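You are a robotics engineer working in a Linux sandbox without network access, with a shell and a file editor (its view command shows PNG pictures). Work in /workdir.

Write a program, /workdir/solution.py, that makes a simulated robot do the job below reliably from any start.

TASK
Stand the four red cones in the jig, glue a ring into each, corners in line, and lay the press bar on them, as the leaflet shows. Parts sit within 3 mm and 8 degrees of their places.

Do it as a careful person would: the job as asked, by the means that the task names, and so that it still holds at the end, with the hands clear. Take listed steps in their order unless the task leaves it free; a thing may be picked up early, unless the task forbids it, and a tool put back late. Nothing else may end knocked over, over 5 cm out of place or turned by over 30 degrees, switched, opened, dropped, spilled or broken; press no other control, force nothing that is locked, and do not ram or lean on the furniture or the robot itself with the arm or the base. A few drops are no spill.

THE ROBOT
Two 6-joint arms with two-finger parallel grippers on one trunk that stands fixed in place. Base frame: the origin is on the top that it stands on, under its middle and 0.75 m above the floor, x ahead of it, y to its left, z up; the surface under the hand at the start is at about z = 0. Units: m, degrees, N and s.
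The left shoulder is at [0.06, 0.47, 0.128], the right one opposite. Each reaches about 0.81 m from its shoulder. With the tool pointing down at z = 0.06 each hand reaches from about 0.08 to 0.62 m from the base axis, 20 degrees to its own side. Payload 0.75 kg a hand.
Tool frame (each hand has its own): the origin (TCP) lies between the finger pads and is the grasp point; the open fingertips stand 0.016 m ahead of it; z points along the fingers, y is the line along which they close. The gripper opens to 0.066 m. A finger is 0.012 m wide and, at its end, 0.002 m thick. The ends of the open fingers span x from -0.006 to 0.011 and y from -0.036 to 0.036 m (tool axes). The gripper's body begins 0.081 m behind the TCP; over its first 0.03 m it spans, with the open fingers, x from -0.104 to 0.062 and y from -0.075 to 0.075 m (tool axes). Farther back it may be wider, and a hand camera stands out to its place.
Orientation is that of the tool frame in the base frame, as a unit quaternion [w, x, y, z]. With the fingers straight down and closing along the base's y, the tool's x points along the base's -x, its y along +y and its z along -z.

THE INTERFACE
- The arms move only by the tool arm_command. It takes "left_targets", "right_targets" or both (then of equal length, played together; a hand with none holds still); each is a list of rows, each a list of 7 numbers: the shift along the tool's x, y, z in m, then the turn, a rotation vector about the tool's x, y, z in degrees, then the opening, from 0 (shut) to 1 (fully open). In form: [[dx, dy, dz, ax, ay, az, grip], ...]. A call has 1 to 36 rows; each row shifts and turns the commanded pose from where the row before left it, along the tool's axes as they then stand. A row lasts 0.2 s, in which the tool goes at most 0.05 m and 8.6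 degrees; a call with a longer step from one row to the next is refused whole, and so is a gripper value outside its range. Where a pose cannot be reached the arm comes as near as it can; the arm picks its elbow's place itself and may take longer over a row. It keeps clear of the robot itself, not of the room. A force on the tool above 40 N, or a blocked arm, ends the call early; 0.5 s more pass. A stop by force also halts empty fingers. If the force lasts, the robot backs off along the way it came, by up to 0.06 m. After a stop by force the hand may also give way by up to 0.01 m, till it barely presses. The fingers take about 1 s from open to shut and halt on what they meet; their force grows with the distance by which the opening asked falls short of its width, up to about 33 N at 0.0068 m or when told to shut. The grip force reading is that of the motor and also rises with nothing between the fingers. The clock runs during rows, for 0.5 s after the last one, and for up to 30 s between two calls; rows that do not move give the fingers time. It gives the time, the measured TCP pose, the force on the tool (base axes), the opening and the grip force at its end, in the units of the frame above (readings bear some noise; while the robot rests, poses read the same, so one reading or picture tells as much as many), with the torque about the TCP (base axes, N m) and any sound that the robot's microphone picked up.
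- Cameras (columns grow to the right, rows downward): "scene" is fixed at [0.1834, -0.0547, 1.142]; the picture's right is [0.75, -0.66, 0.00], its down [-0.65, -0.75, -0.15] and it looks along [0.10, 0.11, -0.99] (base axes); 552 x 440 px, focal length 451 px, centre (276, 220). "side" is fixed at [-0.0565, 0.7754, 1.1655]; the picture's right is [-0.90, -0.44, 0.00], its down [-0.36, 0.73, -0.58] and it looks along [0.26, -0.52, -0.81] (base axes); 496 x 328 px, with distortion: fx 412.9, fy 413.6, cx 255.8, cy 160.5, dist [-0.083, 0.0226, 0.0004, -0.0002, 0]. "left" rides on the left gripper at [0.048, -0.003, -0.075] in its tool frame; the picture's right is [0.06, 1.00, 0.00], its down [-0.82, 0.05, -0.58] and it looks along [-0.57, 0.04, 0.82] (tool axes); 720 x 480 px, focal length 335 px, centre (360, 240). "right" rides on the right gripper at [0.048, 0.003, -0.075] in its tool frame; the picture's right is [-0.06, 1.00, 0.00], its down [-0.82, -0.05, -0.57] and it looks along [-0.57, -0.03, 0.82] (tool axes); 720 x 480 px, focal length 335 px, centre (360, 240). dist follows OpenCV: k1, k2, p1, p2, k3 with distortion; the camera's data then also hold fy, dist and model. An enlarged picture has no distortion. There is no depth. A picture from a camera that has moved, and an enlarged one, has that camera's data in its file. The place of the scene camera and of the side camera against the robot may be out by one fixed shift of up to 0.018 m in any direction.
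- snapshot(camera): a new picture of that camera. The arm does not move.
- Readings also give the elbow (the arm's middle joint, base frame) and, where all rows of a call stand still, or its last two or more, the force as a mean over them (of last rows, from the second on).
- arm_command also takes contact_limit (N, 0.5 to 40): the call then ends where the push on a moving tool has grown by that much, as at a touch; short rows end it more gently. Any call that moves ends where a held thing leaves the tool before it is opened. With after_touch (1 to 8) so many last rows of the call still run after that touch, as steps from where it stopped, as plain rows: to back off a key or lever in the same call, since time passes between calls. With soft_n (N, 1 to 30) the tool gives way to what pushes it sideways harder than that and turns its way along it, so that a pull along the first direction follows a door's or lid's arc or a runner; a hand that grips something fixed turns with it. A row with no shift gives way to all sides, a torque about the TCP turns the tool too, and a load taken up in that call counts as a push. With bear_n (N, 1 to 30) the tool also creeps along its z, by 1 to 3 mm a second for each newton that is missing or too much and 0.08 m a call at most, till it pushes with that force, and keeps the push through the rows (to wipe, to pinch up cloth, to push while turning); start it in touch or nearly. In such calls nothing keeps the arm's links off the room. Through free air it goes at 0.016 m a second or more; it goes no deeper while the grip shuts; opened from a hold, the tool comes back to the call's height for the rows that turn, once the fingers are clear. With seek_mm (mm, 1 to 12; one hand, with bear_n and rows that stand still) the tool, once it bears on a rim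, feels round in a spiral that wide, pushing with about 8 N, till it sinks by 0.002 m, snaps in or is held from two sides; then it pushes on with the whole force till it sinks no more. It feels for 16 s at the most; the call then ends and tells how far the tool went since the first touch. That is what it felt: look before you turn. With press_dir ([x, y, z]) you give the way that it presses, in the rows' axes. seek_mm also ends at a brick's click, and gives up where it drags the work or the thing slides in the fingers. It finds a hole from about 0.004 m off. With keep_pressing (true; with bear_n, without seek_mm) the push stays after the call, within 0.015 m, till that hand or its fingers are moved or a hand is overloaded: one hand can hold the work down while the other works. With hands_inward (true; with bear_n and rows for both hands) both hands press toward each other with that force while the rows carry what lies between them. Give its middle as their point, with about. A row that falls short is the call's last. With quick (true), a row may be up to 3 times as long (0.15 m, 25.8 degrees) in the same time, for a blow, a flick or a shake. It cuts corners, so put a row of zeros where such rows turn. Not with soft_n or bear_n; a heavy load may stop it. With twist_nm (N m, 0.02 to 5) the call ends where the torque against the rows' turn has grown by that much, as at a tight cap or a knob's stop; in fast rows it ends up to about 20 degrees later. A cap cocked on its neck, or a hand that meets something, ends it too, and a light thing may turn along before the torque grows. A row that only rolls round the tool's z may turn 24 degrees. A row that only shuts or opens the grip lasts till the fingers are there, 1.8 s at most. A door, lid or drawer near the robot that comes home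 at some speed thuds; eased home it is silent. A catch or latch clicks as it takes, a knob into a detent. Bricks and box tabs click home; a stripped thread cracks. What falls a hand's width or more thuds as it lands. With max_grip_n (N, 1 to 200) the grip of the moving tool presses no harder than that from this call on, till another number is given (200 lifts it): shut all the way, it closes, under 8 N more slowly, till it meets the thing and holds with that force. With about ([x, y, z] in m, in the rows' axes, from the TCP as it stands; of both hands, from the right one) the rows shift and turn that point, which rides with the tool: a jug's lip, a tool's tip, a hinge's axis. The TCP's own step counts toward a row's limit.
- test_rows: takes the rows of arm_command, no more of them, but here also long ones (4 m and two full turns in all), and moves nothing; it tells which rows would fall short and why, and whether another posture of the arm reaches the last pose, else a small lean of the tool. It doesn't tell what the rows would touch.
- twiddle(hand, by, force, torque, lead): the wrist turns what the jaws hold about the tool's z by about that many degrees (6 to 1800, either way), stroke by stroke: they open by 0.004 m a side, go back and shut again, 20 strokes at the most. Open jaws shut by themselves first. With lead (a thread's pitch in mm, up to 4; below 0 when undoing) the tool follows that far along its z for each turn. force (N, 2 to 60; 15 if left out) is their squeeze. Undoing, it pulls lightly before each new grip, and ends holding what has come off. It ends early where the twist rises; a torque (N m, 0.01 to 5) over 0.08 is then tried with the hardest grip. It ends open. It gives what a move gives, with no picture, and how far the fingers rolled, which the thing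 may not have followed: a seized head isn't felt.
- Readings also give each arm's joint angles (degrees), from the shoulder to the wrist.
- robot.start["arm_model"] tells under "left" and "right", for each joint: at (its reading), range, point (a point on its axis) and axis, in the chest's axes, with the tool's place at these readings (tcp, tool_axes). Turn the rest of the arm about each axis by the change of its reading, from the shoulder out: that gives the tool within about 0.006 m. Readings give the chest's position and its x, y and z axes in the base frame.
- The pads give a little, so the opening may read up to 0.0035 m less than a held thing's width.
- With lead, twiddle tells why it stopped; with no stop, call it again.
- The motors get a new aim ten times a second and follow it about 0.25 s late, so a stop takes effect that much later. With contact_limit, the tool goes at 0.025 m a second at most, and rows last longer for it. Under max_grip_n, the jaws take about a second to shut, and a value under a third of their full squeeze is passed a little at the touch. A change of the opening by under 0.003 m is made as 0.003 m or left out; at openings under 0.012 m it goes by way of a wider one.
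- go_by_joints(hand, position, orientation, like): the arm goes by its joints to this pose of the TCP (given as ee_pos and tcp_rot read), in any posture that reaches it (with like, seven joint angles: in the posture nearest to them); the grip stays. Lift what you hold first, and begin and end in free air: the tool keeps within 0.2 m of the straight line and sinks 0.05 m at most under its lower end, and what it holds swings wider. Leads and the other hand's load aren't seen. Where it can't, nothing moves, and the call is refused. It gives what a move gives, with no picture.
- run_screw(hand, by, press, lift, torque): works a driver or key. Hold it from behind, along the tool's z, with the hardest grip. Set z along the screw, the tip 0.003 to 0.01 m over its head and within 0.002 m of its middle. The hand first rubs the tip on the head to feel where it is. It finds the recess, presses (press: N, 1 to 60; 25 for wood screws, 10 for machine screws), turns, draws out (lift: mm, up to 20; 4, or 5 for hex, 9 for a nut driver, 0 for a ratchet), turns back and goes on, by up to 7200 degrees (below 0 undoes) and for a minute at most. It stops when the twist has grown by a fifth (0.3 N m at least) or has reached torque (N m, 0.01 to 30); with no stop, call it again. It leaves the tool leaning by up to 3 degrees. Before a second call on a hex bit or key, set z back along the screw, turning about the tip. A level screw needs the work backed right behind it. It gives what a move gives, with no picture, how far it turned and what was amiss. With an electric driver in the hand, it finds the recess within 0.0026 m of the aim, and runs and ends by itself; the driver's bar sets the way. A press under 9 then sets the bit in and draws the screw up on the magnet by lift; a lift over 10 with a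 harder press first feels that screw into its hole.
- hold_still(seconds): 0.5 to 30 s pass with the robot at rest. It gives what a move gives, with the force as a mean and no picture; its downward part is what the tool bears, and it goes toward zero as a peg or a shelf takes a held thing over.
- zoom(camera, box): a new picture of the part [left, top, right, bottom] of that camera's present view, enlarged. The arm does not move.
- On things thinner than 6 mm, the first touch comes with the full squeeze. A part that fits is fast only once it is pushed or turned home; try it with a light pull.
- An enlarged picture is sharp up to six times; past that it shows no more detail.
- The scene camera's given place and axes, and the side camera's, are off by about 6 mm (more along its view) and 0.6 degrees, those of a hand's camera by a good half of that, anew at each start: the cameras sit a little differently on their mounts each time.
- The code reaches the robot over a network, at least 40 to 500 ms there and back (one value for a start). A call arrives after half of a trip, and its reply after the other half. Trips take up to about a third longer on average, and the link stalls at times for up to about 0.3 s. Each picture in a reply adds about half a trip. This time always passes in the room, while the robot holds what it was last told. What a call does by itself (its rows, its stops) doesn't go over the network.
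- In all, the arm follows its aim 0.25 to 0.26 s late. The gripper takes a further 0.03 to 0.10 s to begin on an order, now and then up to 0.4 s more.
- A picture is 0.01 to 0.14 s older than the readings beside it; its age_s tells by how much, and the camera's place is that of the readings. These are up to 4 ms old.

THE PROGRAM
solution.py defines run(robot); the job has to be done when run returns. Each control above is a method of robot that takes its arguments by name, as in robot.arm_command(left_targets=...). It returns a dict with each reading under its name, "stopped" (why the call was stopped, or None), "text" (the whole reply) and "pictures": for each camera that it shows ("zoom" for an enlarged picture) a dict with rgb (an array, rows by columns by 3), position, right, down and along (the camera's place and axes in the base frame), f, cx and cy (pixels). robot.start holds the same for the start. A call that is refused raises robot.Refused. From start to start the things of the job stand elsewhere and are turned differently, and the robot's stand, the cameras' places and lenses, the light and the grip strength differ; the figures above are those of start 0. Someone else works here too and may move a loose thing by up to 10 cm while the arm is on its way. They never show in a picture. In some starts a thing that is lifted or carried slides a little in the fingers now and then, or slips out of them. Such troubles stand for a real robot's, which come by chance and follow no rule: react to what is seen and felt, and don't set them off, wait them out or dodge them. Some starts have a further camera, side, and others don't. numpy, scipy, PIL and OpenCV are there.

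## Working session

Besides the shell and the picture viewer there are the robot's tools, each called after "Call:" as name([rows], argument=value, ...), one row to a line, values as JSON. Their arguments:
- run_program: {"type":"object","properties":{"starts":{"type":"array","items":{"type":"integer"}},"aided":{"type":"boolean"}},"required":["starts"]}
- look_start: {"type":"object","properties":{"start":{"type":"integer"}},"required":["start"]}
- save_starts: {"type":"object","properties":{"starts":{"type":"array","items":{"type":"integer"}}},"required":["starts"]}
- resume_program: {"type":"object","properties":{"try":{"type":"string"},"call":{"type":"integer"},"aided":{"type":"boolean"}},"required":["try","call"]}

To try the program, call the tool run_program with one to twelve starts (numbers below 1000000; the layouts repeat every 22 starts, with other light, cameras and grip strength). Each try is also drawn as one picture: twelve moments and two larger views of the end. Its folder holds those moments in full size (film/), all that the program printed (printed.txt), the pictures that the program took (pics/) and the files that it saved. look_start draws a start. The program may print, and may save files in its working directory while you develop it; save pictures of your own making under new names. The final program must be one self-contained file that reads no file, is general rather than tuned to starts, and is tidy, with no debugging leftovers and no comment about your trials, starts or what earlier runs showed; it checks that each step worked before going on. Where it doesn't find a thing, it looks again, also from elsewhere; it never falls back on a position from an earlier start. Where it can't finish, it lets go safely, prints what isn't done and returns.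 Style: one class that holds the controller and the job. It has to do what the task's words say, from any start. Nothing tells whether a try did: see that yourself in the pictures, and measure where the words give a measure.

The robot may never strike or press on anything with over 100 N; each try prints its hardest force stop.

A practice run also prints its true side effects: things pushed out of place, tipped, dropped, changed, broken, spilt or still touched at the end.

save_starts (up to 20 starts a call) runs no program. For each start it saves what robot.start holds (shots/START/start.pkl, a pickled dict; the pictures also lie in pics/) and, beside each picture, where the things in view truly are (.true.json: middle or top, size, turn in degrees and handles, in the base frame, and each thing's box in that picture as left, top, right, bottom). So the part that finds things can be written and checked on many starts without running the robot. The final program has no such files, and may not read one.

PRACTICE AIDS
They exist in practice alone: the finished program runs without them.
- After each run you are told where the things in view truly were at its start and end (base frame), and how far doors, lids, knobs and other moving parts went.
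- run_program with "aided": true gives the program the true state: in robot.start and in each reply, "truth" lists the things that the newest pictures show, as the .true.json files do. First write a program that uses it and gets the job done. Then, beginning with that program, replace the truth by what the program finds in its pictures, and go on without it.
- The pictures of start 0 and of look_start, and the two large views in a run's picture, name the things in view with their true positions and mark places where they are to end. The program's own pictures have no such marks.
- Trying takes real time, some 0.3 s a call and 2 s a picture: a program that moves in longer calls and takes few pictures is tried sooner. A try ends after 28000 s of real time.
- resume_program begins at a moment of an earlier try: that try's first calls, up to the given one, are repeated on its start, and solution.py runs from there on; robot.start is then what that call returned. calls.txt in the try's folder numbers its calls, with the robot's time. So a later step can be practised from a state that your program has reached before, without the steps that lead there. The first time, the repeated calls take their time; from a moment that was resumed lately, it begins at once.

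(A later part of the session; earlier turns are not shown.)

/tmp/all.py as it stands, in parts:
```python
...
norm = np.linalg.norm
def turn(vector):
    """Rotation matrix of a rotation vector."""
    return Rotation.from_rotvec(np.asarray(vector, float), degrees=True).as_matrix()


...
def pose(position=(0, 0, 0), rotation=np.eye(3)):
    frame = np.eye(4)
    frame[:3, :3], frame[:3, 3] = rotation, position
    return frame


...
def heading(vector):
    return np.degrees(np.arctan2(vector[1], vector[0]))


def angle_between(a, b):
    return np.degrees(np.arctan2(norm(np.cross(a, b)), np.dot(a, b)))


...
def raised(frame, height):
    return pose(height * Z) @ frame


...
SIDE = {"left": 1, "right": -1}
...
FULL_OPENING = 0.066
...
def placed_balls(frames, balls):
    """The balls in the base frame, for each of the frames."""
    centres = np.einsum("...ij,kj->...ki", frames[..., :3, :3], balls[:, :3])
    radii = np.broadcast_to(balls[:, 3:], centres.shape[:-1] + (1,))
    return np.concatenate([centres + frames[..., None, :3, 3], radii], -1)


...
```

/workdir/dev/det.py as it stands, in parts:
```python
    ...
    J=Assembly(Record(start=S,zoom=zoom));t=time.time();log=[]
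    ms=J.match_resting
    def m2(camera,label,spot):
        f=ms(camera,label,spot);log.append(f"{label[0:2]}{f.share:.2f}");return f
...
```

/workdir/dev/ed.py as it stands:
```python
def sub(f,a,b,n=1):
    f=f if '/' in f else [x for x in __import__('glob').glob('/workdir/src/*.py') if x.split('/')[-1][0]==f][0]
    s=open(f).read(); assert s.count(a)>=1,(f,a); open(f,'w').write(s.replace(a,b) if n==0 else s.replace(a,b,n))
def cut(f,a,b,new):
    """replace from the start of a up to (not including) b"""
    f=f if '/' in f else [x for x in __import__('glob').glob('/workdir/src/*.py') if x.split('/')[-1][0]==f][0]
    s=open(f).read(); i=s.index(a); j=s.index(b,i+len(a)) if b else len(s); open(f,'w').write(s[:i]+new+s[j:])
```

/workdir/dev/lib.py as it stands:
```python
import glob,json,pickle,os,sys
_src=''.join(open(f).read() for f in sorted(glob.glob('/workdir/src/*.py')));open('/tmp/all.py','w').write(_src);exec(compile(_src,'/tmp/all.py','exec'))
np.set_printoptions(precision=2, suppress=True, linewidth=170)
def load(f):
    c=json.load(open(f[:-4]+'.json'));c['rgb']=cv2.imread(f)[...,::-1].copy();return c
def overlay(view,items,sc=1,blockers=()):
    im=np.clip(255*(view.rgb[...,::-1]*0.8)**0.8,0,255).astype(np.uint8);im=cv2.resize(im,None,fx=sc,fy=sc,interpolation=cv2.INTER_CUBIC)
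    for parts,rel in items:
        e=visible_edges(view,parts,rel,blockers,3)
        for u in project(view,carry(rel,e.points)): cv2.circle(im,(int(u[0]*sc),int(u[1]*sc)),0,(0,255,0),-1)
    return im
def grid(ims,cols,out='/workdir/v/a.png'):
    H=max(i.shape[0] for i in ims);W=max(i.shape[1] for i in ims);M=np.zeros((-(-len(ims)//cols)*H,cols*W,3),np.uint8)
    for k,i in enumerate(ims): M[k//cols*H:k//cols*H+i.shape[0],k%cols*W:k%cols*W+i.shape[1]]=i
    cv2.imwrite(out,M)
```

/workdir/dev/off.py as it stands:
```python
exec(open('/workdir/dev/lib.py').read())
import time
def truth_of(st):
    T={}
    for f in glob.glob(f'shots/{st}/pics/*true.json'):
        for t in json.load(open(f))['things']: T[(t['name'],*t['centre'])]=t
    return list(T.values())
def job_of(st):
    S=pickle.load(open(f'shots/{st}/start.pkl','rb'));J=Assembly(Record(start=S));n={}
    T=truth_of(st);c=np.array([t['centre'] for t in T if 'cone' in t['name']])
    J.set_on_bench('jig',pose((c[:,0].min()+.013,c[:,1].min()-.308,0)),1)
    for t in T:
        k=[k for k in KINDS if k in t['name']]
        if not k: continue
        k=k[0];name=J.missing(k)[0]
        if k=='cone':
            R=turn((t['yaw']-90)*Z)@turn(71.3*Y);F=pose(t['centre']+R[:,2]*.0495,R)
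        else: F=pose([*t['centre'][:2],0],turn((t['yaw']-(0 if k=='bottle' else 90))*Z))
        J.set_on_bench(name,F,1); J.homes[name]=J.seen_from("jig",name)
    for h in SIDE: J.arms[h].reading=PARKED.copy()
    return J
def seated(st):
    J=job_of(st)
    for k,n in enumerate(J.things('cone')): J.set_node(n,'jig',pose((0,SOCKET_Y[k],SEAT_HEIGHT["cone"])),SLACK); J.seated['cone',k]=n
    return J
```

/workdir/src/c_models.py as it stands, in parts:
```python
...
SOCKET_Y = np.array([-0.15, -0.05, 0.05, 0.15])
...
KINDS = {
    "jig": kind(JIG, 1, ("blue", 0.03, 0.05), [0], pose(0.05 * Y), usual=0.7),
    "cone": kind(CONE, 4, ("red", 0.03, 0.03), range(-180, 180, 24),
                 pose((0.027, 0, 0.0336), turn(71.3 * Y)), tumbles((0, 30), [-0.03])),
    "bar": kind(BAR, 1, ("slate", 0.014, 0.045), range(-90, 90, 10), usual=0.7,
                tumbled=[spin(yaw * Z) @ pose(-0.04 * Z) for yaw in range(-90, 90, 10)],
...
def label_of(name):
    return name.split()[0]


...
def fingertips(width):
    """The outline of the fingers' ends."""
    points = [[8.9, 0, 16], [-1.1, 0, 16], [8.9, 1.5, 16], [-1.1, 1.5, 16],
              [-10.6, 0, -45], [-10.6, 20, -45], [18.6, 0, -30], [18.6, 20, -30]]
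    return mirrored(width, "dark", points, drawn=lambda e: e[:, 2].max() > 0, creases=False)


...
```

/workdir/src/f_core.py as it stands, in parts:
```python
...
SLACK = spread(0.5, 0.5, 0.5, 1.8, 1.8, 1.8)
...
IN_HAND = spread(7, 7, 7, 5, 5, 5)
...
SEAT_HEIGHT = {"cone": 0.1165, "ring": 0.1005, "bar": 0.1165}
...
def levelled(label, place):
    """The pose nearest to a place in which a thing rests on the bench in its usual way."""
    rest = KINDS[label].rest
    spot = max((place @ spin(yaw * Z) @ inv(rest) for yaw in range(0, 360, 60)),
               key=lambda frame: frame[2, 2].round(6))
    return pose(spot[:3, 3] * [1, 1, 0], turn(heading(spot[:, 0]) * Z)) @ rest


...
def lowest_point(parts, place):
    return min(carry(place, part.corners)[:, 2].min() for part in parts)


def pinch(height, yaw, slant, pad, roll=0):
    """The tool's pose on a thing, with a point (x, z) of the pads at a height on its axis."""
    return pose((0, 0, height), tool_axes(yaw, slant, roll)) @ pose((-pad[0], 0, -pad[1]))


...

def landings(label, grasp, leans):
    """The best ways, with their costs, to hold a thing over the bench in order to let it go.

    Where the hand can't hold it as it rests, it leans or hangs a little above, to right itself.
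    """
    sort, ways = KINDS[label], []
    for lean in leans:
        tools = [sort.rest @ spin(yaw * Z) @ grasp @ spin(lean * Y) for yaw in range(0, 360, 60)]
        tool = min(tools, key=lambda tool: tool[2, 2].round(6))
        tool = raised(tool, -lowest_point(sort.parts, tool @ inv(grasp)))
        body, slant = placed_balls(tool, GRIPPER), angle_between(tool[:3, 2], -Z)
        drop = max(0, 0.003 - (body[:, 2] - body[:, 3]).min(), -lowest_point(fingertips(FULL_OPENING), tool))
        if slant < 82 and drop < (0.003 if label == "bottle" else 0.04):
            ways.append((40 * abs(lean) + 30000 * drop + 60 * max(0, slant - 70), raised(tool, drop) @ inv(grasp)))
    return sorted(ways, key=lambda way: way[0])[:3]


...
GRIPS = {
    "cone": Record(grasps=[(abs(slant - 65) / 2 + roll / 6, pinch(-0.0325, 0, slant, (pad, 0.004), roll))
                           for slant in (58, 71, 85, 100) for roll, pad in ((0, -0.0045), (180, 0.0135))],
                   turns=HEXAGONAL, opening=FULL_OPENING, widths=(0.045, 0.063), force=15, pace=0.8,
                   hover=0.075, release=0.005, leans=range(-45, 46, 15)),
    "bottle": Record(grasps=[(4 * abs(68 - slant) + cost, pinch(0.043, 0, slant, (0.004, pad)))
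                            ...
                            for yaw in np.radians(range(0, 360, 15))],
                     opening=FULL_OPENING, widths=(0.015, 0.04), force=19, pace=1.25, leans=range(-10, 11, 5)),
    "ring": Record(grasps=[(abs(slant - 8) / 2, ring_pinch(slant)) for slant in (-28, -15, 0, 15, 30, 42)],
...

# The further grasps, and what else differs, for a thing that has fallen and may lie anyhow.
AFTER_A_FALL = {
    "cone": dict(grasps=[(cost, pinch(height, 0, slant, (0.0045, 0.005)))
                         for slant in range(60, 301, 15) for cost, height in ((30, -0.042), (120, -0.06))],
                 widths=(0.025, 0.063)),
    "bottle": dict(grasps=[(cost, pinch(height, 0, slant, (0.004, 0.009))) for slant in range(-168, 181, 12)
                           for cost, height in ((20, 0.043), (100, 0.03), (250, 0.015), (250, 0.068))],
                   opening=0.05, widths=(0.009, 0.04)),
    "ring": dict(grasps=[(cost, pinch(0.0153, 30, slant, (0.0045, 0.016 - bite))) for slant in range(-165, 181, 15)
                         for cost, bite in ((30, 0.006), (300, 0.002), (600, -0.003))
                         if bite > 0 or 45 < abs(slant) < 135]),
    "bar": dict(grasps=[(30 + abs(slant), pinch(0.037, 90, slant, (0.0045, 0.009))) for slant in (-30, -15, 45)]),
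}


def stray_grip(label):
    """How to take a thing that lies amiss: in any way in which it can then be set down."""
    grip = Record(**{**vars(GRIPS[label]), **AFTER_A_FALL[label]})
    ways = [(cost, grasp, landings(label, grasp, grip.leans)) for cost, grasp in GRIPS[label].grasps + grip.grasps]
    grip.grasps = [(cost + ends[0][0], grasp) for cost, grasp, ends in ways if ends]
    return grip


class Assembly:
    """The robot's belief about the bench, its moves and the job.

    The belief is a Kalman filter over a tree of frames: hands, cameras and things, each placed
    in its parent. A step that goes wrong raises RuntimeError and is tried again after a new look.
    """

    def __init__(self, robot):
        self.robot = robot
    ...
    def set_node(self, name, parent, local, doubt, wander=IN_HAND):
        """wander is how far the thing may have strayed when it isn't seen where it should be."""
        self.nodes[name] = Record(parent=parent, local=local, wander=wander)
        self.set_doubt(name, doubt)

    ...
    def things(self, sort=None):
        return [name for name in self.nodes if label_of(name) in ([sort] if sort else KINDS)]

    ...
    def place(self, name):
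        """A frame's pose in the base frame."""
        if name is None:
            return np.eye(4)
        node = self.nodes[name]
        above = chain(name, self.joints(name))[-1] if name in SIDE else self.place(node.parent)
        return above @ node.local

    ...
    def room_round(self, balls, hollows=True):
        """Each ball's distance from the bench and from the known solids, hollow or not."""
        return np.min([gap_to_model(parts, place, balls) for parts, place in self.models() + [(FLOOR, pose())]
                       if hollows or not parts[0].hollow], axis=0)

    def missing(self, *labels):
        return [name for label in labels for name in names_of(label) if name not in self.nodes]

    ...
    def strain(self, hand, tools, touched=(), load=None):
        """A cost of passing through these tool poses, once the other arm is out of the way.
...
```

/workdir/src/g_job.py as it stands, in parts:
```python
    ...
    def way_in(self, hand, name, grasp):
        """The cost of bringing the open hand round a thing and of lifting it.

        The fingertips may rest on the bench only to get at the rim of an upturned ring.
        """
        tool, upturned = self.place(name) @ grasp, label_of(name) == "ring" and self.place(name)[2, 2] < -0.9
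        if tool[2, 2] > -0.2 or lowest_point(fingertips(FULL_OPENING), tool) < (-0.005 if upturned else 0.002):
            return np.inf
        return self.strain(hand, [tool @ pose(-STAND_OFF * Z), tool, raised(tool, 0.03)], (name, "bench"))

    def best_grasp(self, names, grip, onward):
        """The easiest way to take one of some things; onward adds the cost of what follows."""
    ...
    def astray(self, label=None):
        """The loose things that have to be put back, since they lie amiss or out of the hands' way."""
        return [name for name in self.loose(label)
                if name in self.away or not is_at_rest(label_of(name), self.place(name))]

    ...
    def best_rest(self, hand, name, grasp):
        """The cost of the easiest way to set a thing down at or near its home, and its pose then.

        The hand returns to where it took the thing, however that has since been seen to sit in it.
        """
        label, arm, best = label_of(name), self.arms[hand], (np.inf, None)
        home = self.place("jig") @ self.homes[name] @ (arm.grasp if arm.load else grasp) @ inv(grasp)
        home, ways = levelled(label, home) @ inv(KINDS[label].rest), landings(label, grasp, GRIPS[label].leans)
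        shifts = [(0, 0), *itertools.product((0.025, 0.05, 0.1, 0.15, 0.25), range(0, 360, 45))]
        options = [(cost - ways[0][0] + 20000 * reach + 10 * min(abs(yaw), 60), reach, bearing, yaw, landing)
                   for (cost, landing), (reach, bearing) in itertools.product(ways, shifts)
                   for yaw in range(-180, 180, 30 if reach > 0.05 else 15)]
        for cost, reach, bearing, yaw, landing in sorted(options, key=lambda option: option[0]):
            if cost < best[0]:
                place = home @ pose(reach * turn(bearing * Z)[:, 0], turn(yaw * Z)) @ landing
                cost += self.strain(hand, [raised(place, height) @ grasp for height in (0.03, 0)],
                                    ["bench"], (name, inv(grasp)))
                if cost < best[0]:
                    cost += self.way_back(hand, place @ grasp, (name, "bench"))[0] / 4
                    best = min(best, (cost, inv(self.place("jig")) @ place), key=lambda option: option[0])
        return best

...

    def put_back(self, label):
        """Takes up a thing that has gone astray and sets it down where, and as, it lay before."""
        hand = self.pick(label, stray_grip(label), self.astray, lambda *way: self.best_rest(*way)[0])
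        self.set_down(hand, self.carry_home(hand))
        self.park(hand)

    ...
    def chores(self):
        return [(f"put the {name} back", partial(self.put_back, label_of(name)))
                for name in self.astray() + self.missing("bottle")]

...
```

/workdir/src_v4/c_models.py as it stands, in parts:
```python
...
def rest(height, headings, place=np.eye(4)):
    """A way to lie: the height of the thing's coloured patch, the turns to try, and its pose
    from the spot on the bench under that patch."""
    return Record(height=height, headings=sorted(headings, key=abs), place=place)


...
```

```bash
cd /workdir && sed -i "s#glob.glob('/workdir/src/\*.py')#glob.glob('/workdir/'+os.environ.get('SRC','src')+'/*.py')#" dev/lib.py && sed -e 's/match_resting/match_spot/g; s/label,spot/label,lying,spot/g' dev/det.py > /tmp/det_old.py && export OMP_NUM_THREADS=1 && (SRC=src_v3 python3 /tmp/det_old.py 0 1 2 3 4 5 > /tmp/d0.txt 2>&1 & SRC=src_v4 python3 /tmp/det_old.py 0 1 2 3 4 5 > /tmp/d1.txt 2>&1; wait; cat /tmp/d0.txt /tmp/d1.txt | cut -c1-220); grep -h " spot " runs/041_start1*/log.txt | head -60 | cut -c1-100 | awk '{print $5,$(NF-3),$(NF-2)}' | tr '\n' ';'
```

```text
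0 9 4.5s [  0.09 282.56 -29.14] 3/-0 5/-0 4/0 1/-0 2/-2 1/2 2/8 1/-70 | ji0.46 ji0.52 ji0.55 ji0.84 co0.59 co0.66 co0.66 co0.61 ba0.96 ri0.69 ri0.71 ri0.56 ri0.64 ri0.20 ri0.14 ri0.10 ri0.06 ri0.23 bo0.74
1 7 4.4s [ -0.1  274.8  -81.77] 4/-0 8/0 10/5 8/1 9/2 7/-83 | ji0.62 ji0.63 ji0.62 ji0.91 co0.51 co0.57 co0.63 co0.52 ba0.78 ri0.54 ri0.64 ri0.64 ri0.62 ri0.07 ri0.16 ri0.12 ri0.09 bo0.70
2 8 4.2s [  0.02 285.76 -18.12] 14/1 12/0 12/2 12/0 11/-1 13/-1 13/-72 | ji0.43 ji0.58 ji0.55 ji0.90 co0.54 co0.61 co0.59 co0.55 ba0.87 ri0.67 ri0.71 ri0.69 ri0.77 ri0.09 ri0.00 ri0.12 bo0.54 bo0.48
3 6 3.3s [ -0.16 283.61 -17.33] 12/-0 14/1 13/-2 13/3 13/-2 | ji0.45 ji0.59 ji0.60 ji0.89 co0.55 co0.56 co0.54 ba0.84 ri0.72 ri0.67 ri0.76 ri0.73 ri0.44 ri0.09 ri0.10 ri0.07 bo0.38
4 6 4.4s [ -0.54 292.7  -24.11] 11/-1 9/-1 10/1 12/-1 10/0 | ji0.46 ji0.62 ji0.90 co0.50 co0.55 co0.53 co0.58 ba0.83 ri0.73 ri0.83 ri0.67 ri0.76 ri0.05 ri0.12 ri0.09 ri0.11 bo0.40 bo0.43
5 7 4.3s [ -0.23 287.33 -13.99] 20/-0 17/-1 17/0 17/2 18/2 17/-14 | ji0.46 ji0.60 ji0.62 ji0.92 co0.58 co0.50 co0.66 co0.56 ba0.87 ri0.65 ri0.77 ri0.74 ri0.67 ri0.38 ri0.09 ri0.11 ri0.12 bo0.50
0 9 4.7s [  0.09 282.53 -29.03] 3/-0 5/-0 4/0 1/-0 1/0 2/-1 2/7 1/-70 | ji0.46 ji0.52 ji0.55 ji0.84 co0.59 co0.66 co0.66 co0.61 ba0.96 ri0.65 ri0.75 ri0.54 ri0.72 ri0.11 ri0.21 ri0.10 ri0.07 ri0.23 bo0.74
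1 7 4.7s [ -0.09 274.83 -82.5 ] 5/-0 8/0 9/-5 10/5 10/2 7/-80 | ji0.62 ji0.63 ji0.62 ji0.91 co0.51 co0.57 co0.63 co0.52 ba0.78 ri0.47 ri0.64 ri0.61 ri0.62 ri0.06 ri0.12 ri0.09 ri0.07 bo0.71
2 7 4.4s [  0.03 286.36 -19.09] 13/1 11/0 12/4 12/3 11/1 11/0 | ji0.43 ji0.58 ji0.55 ji0.90 co0.54 co0.61 co0.59 co0.55 ba0.87 ri0.69 ri0.69 ri0.65 ri0.68 ri0.14 ri0.00 ri0.13 bo0.50 bo0.48
3 6 3.5s [ -0.16 283.92 -17.5 ] 11/-0 13/0 13/-2 13/1 13/-2 | ji0.45 ji0.59 ji0.60 ji0.89 co0.55 co0.56 co0.54 ba0.84 ri0.72 ri0.71 ri0.72 ri0.71 ri0.57 ri0.07 ri0.09 ri0.08 bo0.45
4 6 4.4s [ -0.54 293.12 -23.96] 12/-1 11/0 9/-1 13/-1 10/10 | ji0.46 ji0.62 ji0.90 co0.50 co0.55 co0.53 co0.58 ba0.83 ri0.70 ri0.72 ri0.65 ri0.78 ri0.00 ri0.13 ri0.06 ri0.07 bo0.40 bo0.40
5 7 4.5s [ -0.23 287.46 -14.07] 20/-0 17/-1 17/-2 17/2 16/13 18/2 | ji0.46 ji0.60 ji0.62 ji0.92 co0.58 co0.50 co0.66 co0.56 ba0.87 ri0.60 ri0.81 ri0.75 ri0.66 ri0.37 ri0.07 ri0.14 ri0.11 bo0.49
jig 0.58 176;jig 0.46 143;jig 0.61 190;jig 0.88 269;cone 0.77 143;cone 0.79 143;cone 0.95 170;cone 0.78 141;bar 0.92 189;ring 1.00 85;ring 1.00 73;ring 1.00 76;ring 1.00 70;bottle 0.83 53;bottle 0.61 35;bottle 0.25 46;bottle 0.63 54;bottle 0.17 26;bottle 0.71 59;bottle 0.65 36;bottle 0.13 29;bottle 0.61 33;bottle 0.44 28;bottle 0.74 61;bottle 0.71 40;bottle 0.60 34;bottle 0.59 35;bottle 0.22 25;bottle 0.57 33;bottle 0.30 28;bottle 0.56 33;bottle 0.33 33;bottle 0.58 32;jig 0.59 148;jig 0.57 157;jig 0.57 146;jig 0.91 241;cone 0.85 117;cone 0.95 123;cone 0.87 123;cone 0.92 151;bar 0.82 145;ring 1.00 71;ring 0.99 77;ring 1.00 73;ring 0.04 3;bottle 0.73 48;ring 1.00 47;
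```

```bash
cd /workdir && cat > dev/sweep.py <<'EOF'
exec(open('/workdir/dev/off.py').read())
label, mode, N, seed = sys.argv[1], sys.argv[2], int(sys.argv[3]), int(sys.argv[4]); rng = np.random.default_rng(seed); grip = stray_grip(label); print(len(grip.grasps), 'styles')
ok = 0
for k in range(N):
    st = int(rng.integers(40)); J = job_of(st) if label == 'cone' else seated(st); name = J.things(label)[0] if label != 'cone' else 'cone 4'
    if label == 'cone':
        for j, n in enumerate(J.things('cone')[:int(rng.integers(4))]): J.set_node(n, 'jig', pose((0, SOCKET_Y[j], SEAT_HEIGHT["cone"])), SLACK); J.seated['cone', j] = n
    if label == 'ring':
        for n in J.things('ring')[1:][:int(rng.integers(4))]: del J.nodes[n]
    home = J.place(name); del J.nodes[name]; jig = J.place('jig')[:3, 3]
    for a in J.arms.values(): a.opening = grip.opening
    while True:
        end = jig + [-.07, rng.choice(SOCKET_Y), 0]; mid = jig + [-.03, .28 * np.sign(home[1, 3]), 0]; u = rng.random()
        p = (home[:3, 3] * (1 - 2 * u) + mid * 2 * u if u < .5 else mid * (2 - 2 * u) + end * (2 * u - 1)) + rng.normal(0, .04, 3); yaw = rng.uniform(-180, 180)
        R = dict(lie=turn(90 * X), up=np.eye(3), down=turn(180 * X), rest=KINDS[label].rest[:3, :3])[mode]
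        F = pose(p, turn(yaw * Z) @ R) @ pose(-np.array(dict(bottle=(0, 0, .04), ring=(0, 0, 0), cone=(0, 0, -.03))[label])); F = raised(F, -lowest_point(KINDS[label].parts, F))
        if J.room_round(placed_balls(raised(F, .003), KINDS[label].balls)).min() > 0: break
    J.set_node(name, None, F, IN_HAND); t = time.process_time()
    try:
        h, n, g = J.best_grasp([name], grip, lambda *w: J.best_rest(*w)[0]); c, p = J.best_rest(h, n, g); T = F @ g; ok += 1; L = J.place('jig') @ p
        r = f"{h} slant {angle_between(T[:3,2],-Z):.0f} on thing {angle_between(g[:3,2],-Z):.0f} z {g[2,3]*1e3:.0f} tips {lowest_point(fingertips(.066),T)*1e3:.0f} in {J.way_in(h,n,g):.0f} rest {c:.0f} shift {norm((L-home)[:2,3])*1e3:.0f} askew {angle_between(L[:3,2],levelled(label,L)[:3,2]):.0f} drop {lowest_point(KINDS[label].parts,L)*1e3:.0f}"
    except RuntimeError as e: r = 'NONE'
    print(st, (F[:2, 3] * 1e3).round(), 'jig', ((F[:3, 3] - jig)[:2] * 1e3).round(), f'head {heading(F[:, 2]):.0f}', r, f'cpu {time.process_time() - t:.1f}', flush=True)
print(ok, 'of', N)
EOF
export OMP_NUM_THREADS=1; python3 dev/sweep.py bottle lie 30 1 > /tmp/s0.txt 2>&1 & python3 dev/sweep.py ring down 24 1 > /tmp/s1.txt 2>&1; wait; cat /tmp/s0.txt /tmp/s1.txt
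```

```text
60 styles
18 [  46. -202.] jig [-137. -128.] head -170 right slant 54 on thing 36 z 48 tips 3 in 32 rest 326 shift 0 askew 0 drop -0 cpu 2.7
29 [ 109. -259.] jig [-124. -235.] head 32 NONE cpu 1.0
23 [ 225. -133.] jig [-58. -59.] head 93 NONE cpu 1.0
33 [ 160. -125.] jig [-123. -101.] head -40 NONE cpu 0.9
33 [ 360. -319.] jig [  77. -295.] head 49 right slant 30 on thing 60 z 51 tips 3 in 96 rest 165 shift 0 askew 0 drop -0 cpu 0.9
23 [ 251. -340.] jig [ -32. -266.] head 15 NONE cpu 0.9
28 [ 251. -344.] jig [ -32. -270.] head 118 NONE cpu 1.0
3 [ 345. -298.] jig [  62. -274.] head -164 right slant 30 on thing 60 z 51 tips 3 in 195 rest 254 shift 0 askew 0 drop -0 cpu 1.2
35 [ 495. -426.] jig [ 212. -352.] head 173 right slant 42 on thing 48 z 33 tips 3 in 112 rest 340 shift 0 askew 0 drop -0 cpu 2.1
33 [ 332. -320.] jig [  49. -296.] head 90 NONE cpu 0.9
17 [220. -95.] jig [-63. -71.] head -98 NONE cpu 0.9
31 [ 322. -320.] jig [  89. -246.] head -52 right slant 54 on thing 36 z 48 tips 3 in 155 rest 153 shift 0 askew 0 drop -0 cpu 1.3
11 [232. -89.] jig [-51. -65.] head -180 right slant 54 on thing 36 z 48 tips 3 in 67 rest 62 shift 0 askew 0 drop -0 cpu 1.4
21 [ 380. -427.] jig [  97. -353.] head 73 right slant 30 on thing 60 z 51 tips 3 in 0 rest 600 shift 0 askew 0 drop -0 cpu 2.5
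1 [ 270. -342.] jig [ -13. -268.] head 138 NONE cpu 0.9
6 [ 218. -289.] jig [ -65. -215.] head 68 NONE cpu 0.8
35 [ 443. -412.] jig [ 160. -338.] head -176 right slant 18 on thing 72 z 67 tips 3 in 53 rest 641 shift 6 askew 5 drop 0 cpu 1.1
26 [ 298. -361.] jig [  15. -337.] head 97 NONE cpu 0.9
1 [ 277. -369.] jig [  -6. -295.] head 132 NONE cpu 0.9
6 [ 484. -389.] jig [ 201. -315.] head 71 NONE cpu 0.8
3 [ 385. -321.] jig [ 102. -297.] head -180 right slant 54 on thing 36 z 48 tips 3 in 168 rest 49 shift 0 askew 0 drop -0 cpu 1.2
20 [218. -79.] jig [-65. -55.] head 109 NONE cpu 0.8
34 [ 396. -279.] jig [ 163. -205.] head -63 right slant 18 on thing 72 z 50 tips 3 in 148 rest 736 shift 4 askew 5 drop -0 cpu 2.1
25 [ 306. -297.] jig [  23. -273.] head 136 NONE cpu 0.9
32 [ 380. -338.] jig [  97. -314.] head 153 right slant 30 on thing 60 z 23 tips 3 in 167 rest 328 shift 0 askew 0 drop -0 cpu 1.0
31 [ 362. -383.] jig [ 129. -309.] head -31 right slant 30 on thing 60 z 51 tips 3 in 100 rest 400 shift 0 askew 0 drop -0 cpu 1.7
17 [ 210. -285.] jig [ -73. -261.] head -27 right slant 30 on thing 60 z 51 tips 3 in 61 rest 600 shift 0 askew 0 drop -0 cpu 2.4
37 [ 262. -262.] jig [  29. -288.] head 78 NONE cpu 0.9
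2 [ 167. -172.] jig [-116. -148.] head 83 right slant 18 on thing 72 z 37 tips 3 in 180 rest 477 shift 3 askew 5 drop -0 cpu 1.4
17 [231. -74.] jig [-52. -50.] head -120 NONE cpu 0.8
14 of 30
60 styles
18 [ 188. -347.] jig [   5. -273.] head -76 right slant 30 on thing 150 z 1 tips -3 in 210 rest 755 shift 4 askew 90 drop 6 cpu 0.8
32 [ 336. -335.] jig [  53. -311.] head -49 right slant 30 on thing 150 z 5 tips -4 in 145 rest 97 shift 14 askew 80 drop 0 cpu 0.5
30 [ 185. -284.] jig [ -98. -260.] head 37 right slant 45 on thing 135 z 2 tips -4 in 3 rest 157 shift 8 askew 80 drop -0 cpu 0.8
1 [ 327. -418.] jig [  44. -344.] head 46 right slant 45 on thing 135 z 9 tips -5 in 128 rest 577 shift 17 askew 70 drop -0 cpu 1.3
12 [  95. -274.] jig [-138. -200.] head -169 right slant 45 on thing 135 z 9 tips -5 in 76 rest 551 shift 17 askew 70 drop -0 cpu 0.7
10 [ 150. -292.] jig [-133. -268.] head -9 right slant 45 on thing 135 z 9 tips -5 in 76 rest 348 shift 17 askew 70 drop -0 cpu 0.5
10 [ 276. -294.] jig [  -7. -270.] head -147 right slant 45 on thing 135 z 9 tips -5 in 76 rest 625 shift 17 askew 70 drop -0 cpu 0.8
38 [ 245. -315.] jig [ -38. -291.] head 15 right slant 45 on thing 135 z 9 tips -5 in 225 rest 701 shift 17 askew 70 drop -0 cpu 1.0
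12 [ 131. -287.] jig [-102. -213.] head -164 right slant 45 on thing 135 z 9 tips -5 in 76 rest 551 shift 17 askew 70 drop -0 cpu 0.6
19 [ 262. -328.] jig [ -21. -304.] head -164 right slant 45 on thing 135 z 9 tips -5 in 208 rest 119 shift 17 askew 70 drop -0 cpu 0.5
25 [ 198. -119.] jig [-85. -95.] head 33 right slant 45 on thing 135 z 9 tips -5 in 81 rest 92 shift 17 askew 70 drop -0 cpu 0.5
4 [ 192. -228.] jig [ -91. -204.] head 165 right slant 45 on thing 135 z 9 tips -5 in 76 rest 226 shift 17 askew 70 drop 0 cpu 0.5
19 [  68. -162.] jig [-215. -138.] head -52 right slant 45 on thing 135 z 9 tips -5 in 76 rest 149 shift 17 askew 70 drop -0 cpu 0.7
9 [ 198. -409.] jig [ -35. -335.] head -130 right slant 45 on thing 135 z 9 tips -5 in 131 rest 364 shift 17 askew 70 drop -0 cpu 0.4
27 [ 235. -298.] jig [ -48. -274.] head -65 right slant 45 on thing 135 z 9 tips -5 in 81 rest 24 shift 17 askew 70 drop 0 cpu 0.4
21 [ 203. -234.] jig [ -80. -160.] head -12 right slant 45 on thing 135 z 9 tips -5 in 76 rest 308 shift 17 askew 70 drop -0 cpu 0.5
39 [ 294. -411.] jig [  11. -387.] head -108 right slant 45 on thing 135 z 9 tips -5 in 76 rest 406 shift 17 askew 70 drop 0 cpu 0.7
5 [ 428. -384.] jig [ 145. -360.] head -176 right slant 45 on thing 135 z 9 tips -5 in 76 rest 392 shift 17 askew 70 drop -0 cpu 0.7
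0 [ 159. -214.] jig [-124. -190.] head -52 right slant 45 on thing 135 z 9 tips -5 in 172 rest 293 shift 17 askew 70 drop 0 cpu 0.7
18 [ 198. -404.] jig [  15. -330.] head -156 NONE cpu 0.3
26 [ 75. -80.] jig [-208.  -56.] head -148 right slant 45 on thing 135 z 9 tips -5 in 214 rest 226 shift 17 askew 70 drop 0 cpu 0.4
33 [165.  34.] jig [-118.   58.] head -43 left slant 45 on thing 135 z 9 tips -5 in 105 rest 247 shift 17 askew 70 drop -0 cpu 0.5
24 [ 243. -431.] jig [ -40. -407.] head -29 right slant 45 on thing 135 z 9 tips -5 in 80 rest 1113 shift 19 askew 80 drop 0 cpu 1.5
20 [ 232. -281.] jig [ -51. -257.] head -170 right slant 45 on thing 135 z 2 tips -4 in 108 rest 94 shift 8 askew 80 drop -0 cpu 0.5
23 of 24
```

```bash
cd /workdir && cat > /tmp/e3.py <<'EOF'
exec(open('/workdir/dev/ed.py').read())
cut('f','# The further grasps','class Assembly','''# The further grasps, and what else differs, for a thing that has fallen and may lie anyhow.
# A bottle that can't be stood up from where it lies is first laid down elsewhere.
AFTER_A_FALL = {
    "cone": [dict(grasps=[(cost, pinch(height, 0, slant, (0.0045, 0.005))) for slant in range(60, 301, 15)
                          for cost, height in ((30, -0.042), (120, -0.06))], widths=(0.025, 0.063))],
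    "bottle": [dict(grasps=[(cost, pinch(height, 0, slant, (0.004, pad))) for slant in range(-168, 181, 12)
                            for cost, height, pad in spots], opening=opening, widths=(0.009, 0.04))
               for opening, spots in ((0.05, [(20, 0.043, 0.009), (100, 0.025, 0.009), (400, 0.035, 0.013)]),
                                      (0.03, [(0, 0.069, 0.011)]))],
    "ring": [dict(grasps=[(cost, pinch(0.0153, 30, slant, (0.0045, 0.016 - bite)))
                          for slant in range(-165, 181, 15) for cost, bite in ((30, 0.006), (300, 0.002), (600, -0.003))
                          if bite > 0 or 45 < abs(slant) < 135])],
    "bar": [dict(grasps=[(30 + abs(slant), pinch(0.037, 90, slant, (0.0045, 0.009))) for slant in (-30, -15, 45)])],
}


def stray_grip(label, attempt):
    """How to take a thing that lies amiss: in any way in which it can then be set down."""
    changes = AFTER_A_FALL[label][attempt % len(AFTER_A_FALL[label])]
    grip = Record(**{**vars(GRIPS[label]), **changes})
    grasps = grip.grasps + GRIPS[label].grasps * (label != "bottle")
    grip.grasps = [(cost + way[0], grasp) for cost, grasp in grasps for way in landings(label, grasp)[:1]]
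    return grip


''')
sub('f','def landings(label, grasp, leans):','def landings(label, grasp):'); sub('f','    for lean in leans:','    for lean in GRIPS[label].leans:')
sub('f','leans=range(-10, 11, 5))','leans=(-10, -5, 0, 5, 10, -90, 90))')
sub('g','landings(label, grasp, GRIPS[label].leans)','landings(label, grasp)')
sub('g','''                cost += self.strain(hand, [raised(place, height) @ grasp for height in (0.03, 0)],
''','''                cost += (label == "bottle") * 1000 * (norm(place[:2, 2]) - SIDE[hand] * place[1, 2])
                cost += self.strain(hand, [raised(place, height) @ grasp for height in (0.03, 0)],
''')
sub('g','''    def put_back(self, label):
''','''    def put_back(self, label, attempt):
''')
sub('g','stray_grip(label), self.astray','stray_grip(label, attempt), self.astray')
sub('g','''        return [(f"put the {name} back", partial(self.put_back, label_of(name)))
                for name in self.astray() + self.missing("bottle")]''','''        texts = {f"put the {name} back": label_of(name) for name in self.astray() + self.missing("bottle")}
        return [(text, partial(self.put_back, label, self.tries[text])) for text, label in texts.items()]''')
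sub('/workdir/dev/sweep.py',"grip = stray_grip(label); print(len(grip.grasps), 'styles')","grips = [stray_grip(label, k) for k in range(len(AFTER_A_FALL[label]))]; print([len(g.grasps) for g in grips], 'styles')")
sub('/workdir/dev/sweep.py',"    for a in J.arms.values(): a.opening = grip.opening\n","")
cut('/workdir/dev/sweep.py',"    try:","    print(st,",'''    for grip in grips:
      for a in J.arms.values(): a.opening = a.width = grip.opening
      try:
        h, n, g = J.best_grasp([name], grip, lambda *w: J.best_rest(*w)[0]); c, p = J.best_rest(h, n, g); T = F @ g; ok += 1; L = J.place('jig') @ p
        r = f"{h} slant {angle_between(T[:3,2],-Z):.0f} on thing {angle_between(g[:3,2],-Z):.0f} z {g[2,3]*1e3:.0f} tips {lowest_point(fingertips(grip.opening),T)*1e3:.0f} in {J.way_in(h,n,g):.0f} rest {c:.0f} shift {norm((L-home)[:2,3])*1e3:.0f} askew {angle_between(L[:3,2],levelled(label,L)[:3,2]):.0f} to {heading(L[:, 2]):.0f} drop {lowest_point(KINDS[label].parts,L)*1e3:.0f}"; break
      except RuntimeError as e: r = 'NONE'
''')
sub('g','lowest_point(fingertips(FULL_OPENING), tool) < (','lowest_point(fingertips(self.arms[hand].opening), tool) < (')
EOF
python3 /tmp/e3.py; export OMP_NUM_THREADS=1; python3 dev/sweep.py bottle lie 30 1 > /tmp/s0.txt 2>&1 & (python3 dev/sweep.py cone rest 16 1; python3 dev/sweep.py cone down 8 1; python3 dev/sweep.py ring up 16 2) > /tmp/s1.txt 2>&1; wait; cat /tmp/s0.txt /tmp/s1.txt
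```

```text
[72, 24] styles
18 [  46. -202.] jig [-137. -128.] head -170 right slant 54 on thing 36 z 48 tips 3 in 32 rest 322 shift 0 askew 0 to 141 drop -0 cpu 2.2
29 [ 109. -259.] jig [-124. -235.] head 32 right slant 42 on thing 132 z 40 tips 3 in 36 rest 877 shift 49 askew 90 to -53 drop 0 cpu 6.1
23 [ 225. -133.] jig [-58. -59.] head 93 NONE cpu 1.6
33 [ 160. -125.] jig [-123. -101.] head -40 right slant 6 on thing 96 z 20 tips 4 in 70 rest 933 shift 29 askew 90 to -108 drop -0 cpu 12.8
33 [ 360. -319.] jig [  77. -295.] head 49 right slant 30 on thing 60 z 51 tips 3 in 61 rest 164 shift 0 askew 0 to 162 drop -0 cpu 1.4
23 [ 251. -340.] jig [ -32. -266.] head 15 NONE cpu 1.6
28 [ 251. -344.] jig [ -32. -270.] head 118 right slant 54 on thing 36 z 76 tips 5 in 404 rest 600 shift 0 askew 0 to -30 drop -0 cpu 1.9
3 [ 345. -298.] jig [  62. -274.] head -164 right slant 30 on thing 60 z 51 tips 3 in 166 rest 233 shift 0 askew 0 to 163 drop -0 cpu 1.4
35 [ 495. -426.] jig [ 212. -352.] head 173 right slant 30 on thing 60 z 51 tips 3 in 85 rest 527 shift 0 askew 0 to 145 drop -0 cpu 2.2
33 [ 332. -320.] jig [  49. -296.] head 90 right slant 6 on thing 96 z 20 tips 4 in 0 rest 933 shift 29 askew 90 to -108 drop -0 cpu 18.0
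17 [220. -95.] jig [-63. -71.] head -98 right slant 42 on thing 48 z 73 tips 5 in 331 rest 551 shift 0 askew 0 to 136 drop -0 cpu 1.7
31 [ 322. -320.] jig [  89. -246.] head -52 right slant 54 on thing 36 z 48 tips 3 in 85 rest 153 shift 0 askew 0 to 138 drop -0 cpu 1.9
11 [232. -89.] jig [-51. -65.] head -180 right slant 54 on thing 36 z 48 tips 3 in 55 rest 48 shift 0 askew 0 to 162 drop -0 cpu 1.8
21 [ 380. -427.] jig [  97. -353.] head 73 right slant 30 on thing 60 z 51 tips 3 in 0 rest 600 shift 0 askew 0 to 56 drop -0 cpu 2.5
1 [ 270. -342.] jig [ -13. -268.] head 138 right slant 42 on thing 48 z 79 tips 4 in 149 rest 101 shift 0 askew 0 to -5 drop -0 cpu 1.7
6 [ 218. -289.] jig [ -65. -215.] head 68 NONE cpu 1.5
35 [ 443. -412.] jig [ 160. -338.] head -176 right slant 18 on thing 72 z 42 tips 3 in 5 rest 983 shift 7 askew 10 to 145 drop 2 cpu 1.3
26 [ 298. -361.] jig [  15. -337.] head 97 right slant 6 on thing 96 z 38 tips 4 in 118 rest 601 shift 47 askew 90 to -92 drop 0 cpu 2.1
1 [ 277. -369.] jig [  -6. -295.] head 132 right slant 6 on thing 96 z 20 tips 4 in 141 rest 606 shift 29 askew 90 to -95 drop -0 cpu 6.4
6 [ 484. -389.] jig [ 201. -315.] head 71 right slant 42 on thing 132 z 40 tips 3 in 11 rest 1072 shift 49 askew 90 to -45 drop 0 cpu 9.9
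3 [ 385. -321.] jig [ 102. -297.] head -180 right slant 54 on thing 36 z 48 tips 3 in 162 rest 21 shift 0 askew 0 to 178 drop -0 cpu 1.4
20 [218. -79.] jig [-65. -55.] head 109 NONE cpu 1.7
34 [ 396. -279.] jig [ 163. -205.] head -63 right slant 18 on thing 72 z 50 tips 3 in 148 rest 751 shift 0 askew 0 to 59 drop -0 cpu 2.9
25 [ 306. -297.] jig [  23. -273.] head 136 NONE cpu 1.6
32 [ 380. -338.] jig [  97. -314.] head 153 right slant 18 on thing 72 z 50 tips 3 in 185 rest 404 shift 0 askew 0 to 136 drop -0 cpu 1.5
31 [ 362. -383.] jig [ 129. -309.] head -31 right slant 30 on thing 60 z 51 tips 3 in 100 rest 400 shift 0 askew 0 to 123 drop -0 cpu 2.4
17 [ 210. -285.] jig [ -73. -261.] head -27 right slant 30 on thing 60 z 51 tips 3 in 19 rest 600 shift 0 askew 0 to 76 drop -0 cpu 2.7
37 [ 262. -262.] jig [  29. -288.] head 78 right slant 6 on thing 96 z 20 tips 4 in 32 rest 545 shift 29 askew 90 to -130 drop -0 cpu 3.4
2 [ 167. -172.] jig [-116. -148.] head 83 right slant 18 on thing 72 z 32 tips 3 in 172 rest 675 shift 3 askew 5 to 133 drop -0 cpu 1.9
17 [231. -74.] jig [-52. -50.] head -120 NONE cpu 1.6
24 of 30
[42] styles
18 [225. 367.] jig [ 42. 441.] head 118 left slant 19 on thing 90 z -46 tips 8 in 4 rest 7 shift 0 askew 0 to 3 drop 0 cpu 0.3
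38 [226. 163.] jig [-57. 187.] head 3 left slant 19 on thing 90 z -38 tips 8 in 0 rest 15 shift 0 askew 0 to 3 drop 0 cpu 0.4
26 [403. 364.] jig [120. 388.] head -111 left slant 0 on thing 71 z -35 tips 11 in 0 rest 0 shift 0 askew 0 to 3 drop 0 cpu 0.3
30 [328. 355.] jig [ 45. 379.] head 121 left slant 0 on thing 71 z -35 tips 11 in 0 rest 0 shift 0 askew 0 to 3 drop 0 cpu 0.3
18 [256. 293.] jig [ 73. 367.] head -126 left slant 0 on thing 71 z -35 tips 11 in 0 rest 0 shift 0 askew 0 to 3 drop 0 cpu 0.3
1 [288. 252.] jig [  5. 326.] head 151 left slant 4 on thing 75 z -45 tips 9 in 29 rest 23 shift 0 askew 0 to 3 drop -0 cpu 0.3
35 [198. 109.] jig [-85. 183.] head -104 left slant 13 on thing 58 z -34 tips 12 in 173 rest 0 shift 0 askew 0 to 3 drop 0 cpu 0.3
34 [162.  18.] jig [-71.  92.] head 69 right slant 29 on thing 100 z -38 tips 6 in 380 rest 4435 shift 131 askew 15 to 63 drop 0 cpu 1.2
2 [267. 257.] jig [-16. 281.] head -142 left slant 0 on thing 71 z -35 tips 11 in 4 rest 0 shift 0 askew 0 to 3 drop 0 cpu 0.3
14 [279. 307.] jig [ 46. 381.] head 71 left slant 0 on thing 71 z -35 tips 11 in 23 rest 0 shift 0 askew 0 to 3 drop 0 cpu 0.3
9 [247. 274.] jig [ 14. 348.] head 31 left slant 0 on thing 71 z -35 tips 11 in 0 rest 0 shift 0 askew 0 to 3 drop 0 cpu 0.3
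18 [222. 319.] jig [ 39. 393.] head -107 left slant 0 on thing 71 z -35 tips 11 in 0 rest 0 shift 0 askew 0 to 3 drop 0 cpu 0.3
29 [250. 322.] jig [ 17. 346.] head 99 left slant 0 on thing 71 z -35 tips 11 in 38 rest 1 shift 0 askew 0 to 3 drop 0 cpu 0.3
6 [287. 199.] jig [  4. 273.] head -97 left slant 19 on thing 90 z -38 tips 8 in 0 rest 0 shift 0 askew 0 to 3 drop 0 cpu 0.3
3 [320. 340.] jig [ 37. 364.] head 93 left slant 0 on thing 71 z -35 tips 11 in 0 rest 0 shift 0 askew 0 to 3 drop 0 cpu 0.3
32 [332. 287.] jig [ 49. 311.] head -2 left slant 0 on thing 71 z -35 tips 11 in 9 rest 1 shift 0 askew 0 to 3 drop 0 cpu 0.3
16 of 16
[42] styles
18 [239. 342.] jig [ 56. 416.] head 28 left slant 60 on thing 120 z -59 tips 50 in 6 rest 88 shift 0 askew 0 to 3 drop -0 cpu 0.9
38 [197. 161.] jig [-86. 185.] head -87 left slant 75 on thing 105 z -48 tips 35 in 112 rest 242 shift 0 askew 0 to 3 drop -0 cpu 3.3
26 [413. 391.] jig [130. 415.] head 159 left slant 60 on thing 120 z -48 tips 33 in 0 rest 74 shift 0 askew 0 to 3 drop 0 cpu 0.6
30 [343. 330.] jig [ 60. 354.] head 31 left slant 60 on thing 120 z -59 tips 50 in 6 rest 39 shift 0 askew 0 to 3 drop -0 cpu 0.8
18 [273. 316.] jig [ 90. 390.] head 144 left slant 60 on thing 120 z -59 tips 50 in 6 rest 70 shift 0 askew 0 to 3 drop 0 cpu 0.8
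1 [343. 293.] jig [ 60. 367.] head 92 left slant 75 on thing 105 z -66 tips 53 in 139 rest 240 shift 0 askew 0 to 3 drop -0 cpu 1.9
25 [400. 368.] jig [117. 392.] head -35 left slant 75 on thing 105 z -48 tips 35 in 178 rest 242 shift 0 askew 0 to 3 drop -0 cpu 2.0
16 [198.  72.] jig [-85.  96.] head -90 left slant 60 on thing 120 z -59 tips 50 in 10 rest 600 shift 47 askew 0 to -117 drop 0 cpu 4.9
8 of 8
[60] styles
33 [130.  58.] jig [-153.   82.] head 0 left slant 15 on thing 15 z 26 tips 10 in 0 rest 6 shift 0 askew 0 to 90 drop -0 cpu 1.6
11 [196. 182.] jig [-87. 206.] head 0 left slant 0 on thing 0 z 27 tips 10 in 205 rest 81 shift 0 askew 0 to 0 drop -0 cpu 4.0
27 [ 319. -312.] jig [  36. -288.] head 0 right slant 0 on thing 0 z 27 tips 11 in 0 rest 32 shift 0 askew 0 to 0 drop -0 cpu 1.3
36 [157. -33.] jig [-76.  41.] head 0 right slant 28 on thing 28 z 25 tips 10 in 68 rest 600 shift 0 askew 0 to -161 drop -0 cpu 4.4
23 [ 180. -215.] jig [-103. -141.] head 0 right slant 15 on thing 15 z 28 tips 11 in 16 rest 6 shift 0 askew 0 to 129 drop -0 cpu 0.9
1 [ 172. -310.] jig [-111. -236.] head 0 right slant 15 on thing 15 z 28 tips 11 in 18 rest 6 shift 0 askew 0 to 129 drop -0 cpu 1.3
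7 [ 257. -302.] jig [  24. -278.] head 0 right slant 30 on thing 30 z 29 tips 11 in 43 rest 68 shift 0 askew 0 to -37 drop -0 cpu 2.7
2 [ 202. -334.] jig [ -81. -310.] head 0 right slant 15 on thing 15 z 26 tips 10 in 0 rest 8 shift 0 askew 0 to 2 drop -0 cpu 1.3
24 [ 206. -316.] jig [ -77. -292.] head 0 right slant 28 on thing 28 z 25 tips 10 in 0 rest 398 shift 0 askew 0 to 0 drop -0 cpu 6.1
19 [ 180. -237.] jig [-103. -213.] head 0 right slant 15 on thing 15 z 26 tips 10 in 0 rest 8 shift 0 askew 0 to -174 drop -0 cpu 1.0
33 [202. 191.] jig [-81. 215.] head 0 left slant 30 on thing 30 z 29 tips 11 in 18 rest 17 shift 0 askew 0 to -91 drop -0 cpu 1.2
38 [ 197. -349.] jig [ -86. -325.] head 0 right slant 0 on thing 0 z 26 tips 10 in 26 rest 32 shift 0 askew 0 to -177 drop -0 cpu 1.0
17 [ 305. -358.] jig [  22. -334.] head 0 right slant 0 on thing 0 z 27 tips 11 in 0 rest 0 shift 0 askew 0 to -73 drop -0 cpu 0.8
3 [ 142. -163.] jig [-141. -139.] head 0 right slant 0 on thing 0 z 26 tips 10 in 6 rest 0 shift 0 askew 0 to -120 drop -0 cpu 1.0
26 [153. -83.] jig [-130.  -59.] head 0 left slant 15 on thing 15 z 28 tips 11 in 0 rest 1 shift 0 askew 0 to 101 drop -0 cpu 1.1
23 [ 227. -335.] jig [ -56. -261.] head 0 right slant 0 on thing 0 z 27 tips 11 in 46 rest 28 shift 0 askew 0 to -96 drop -0 cpu 1.0
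16 of 16
```

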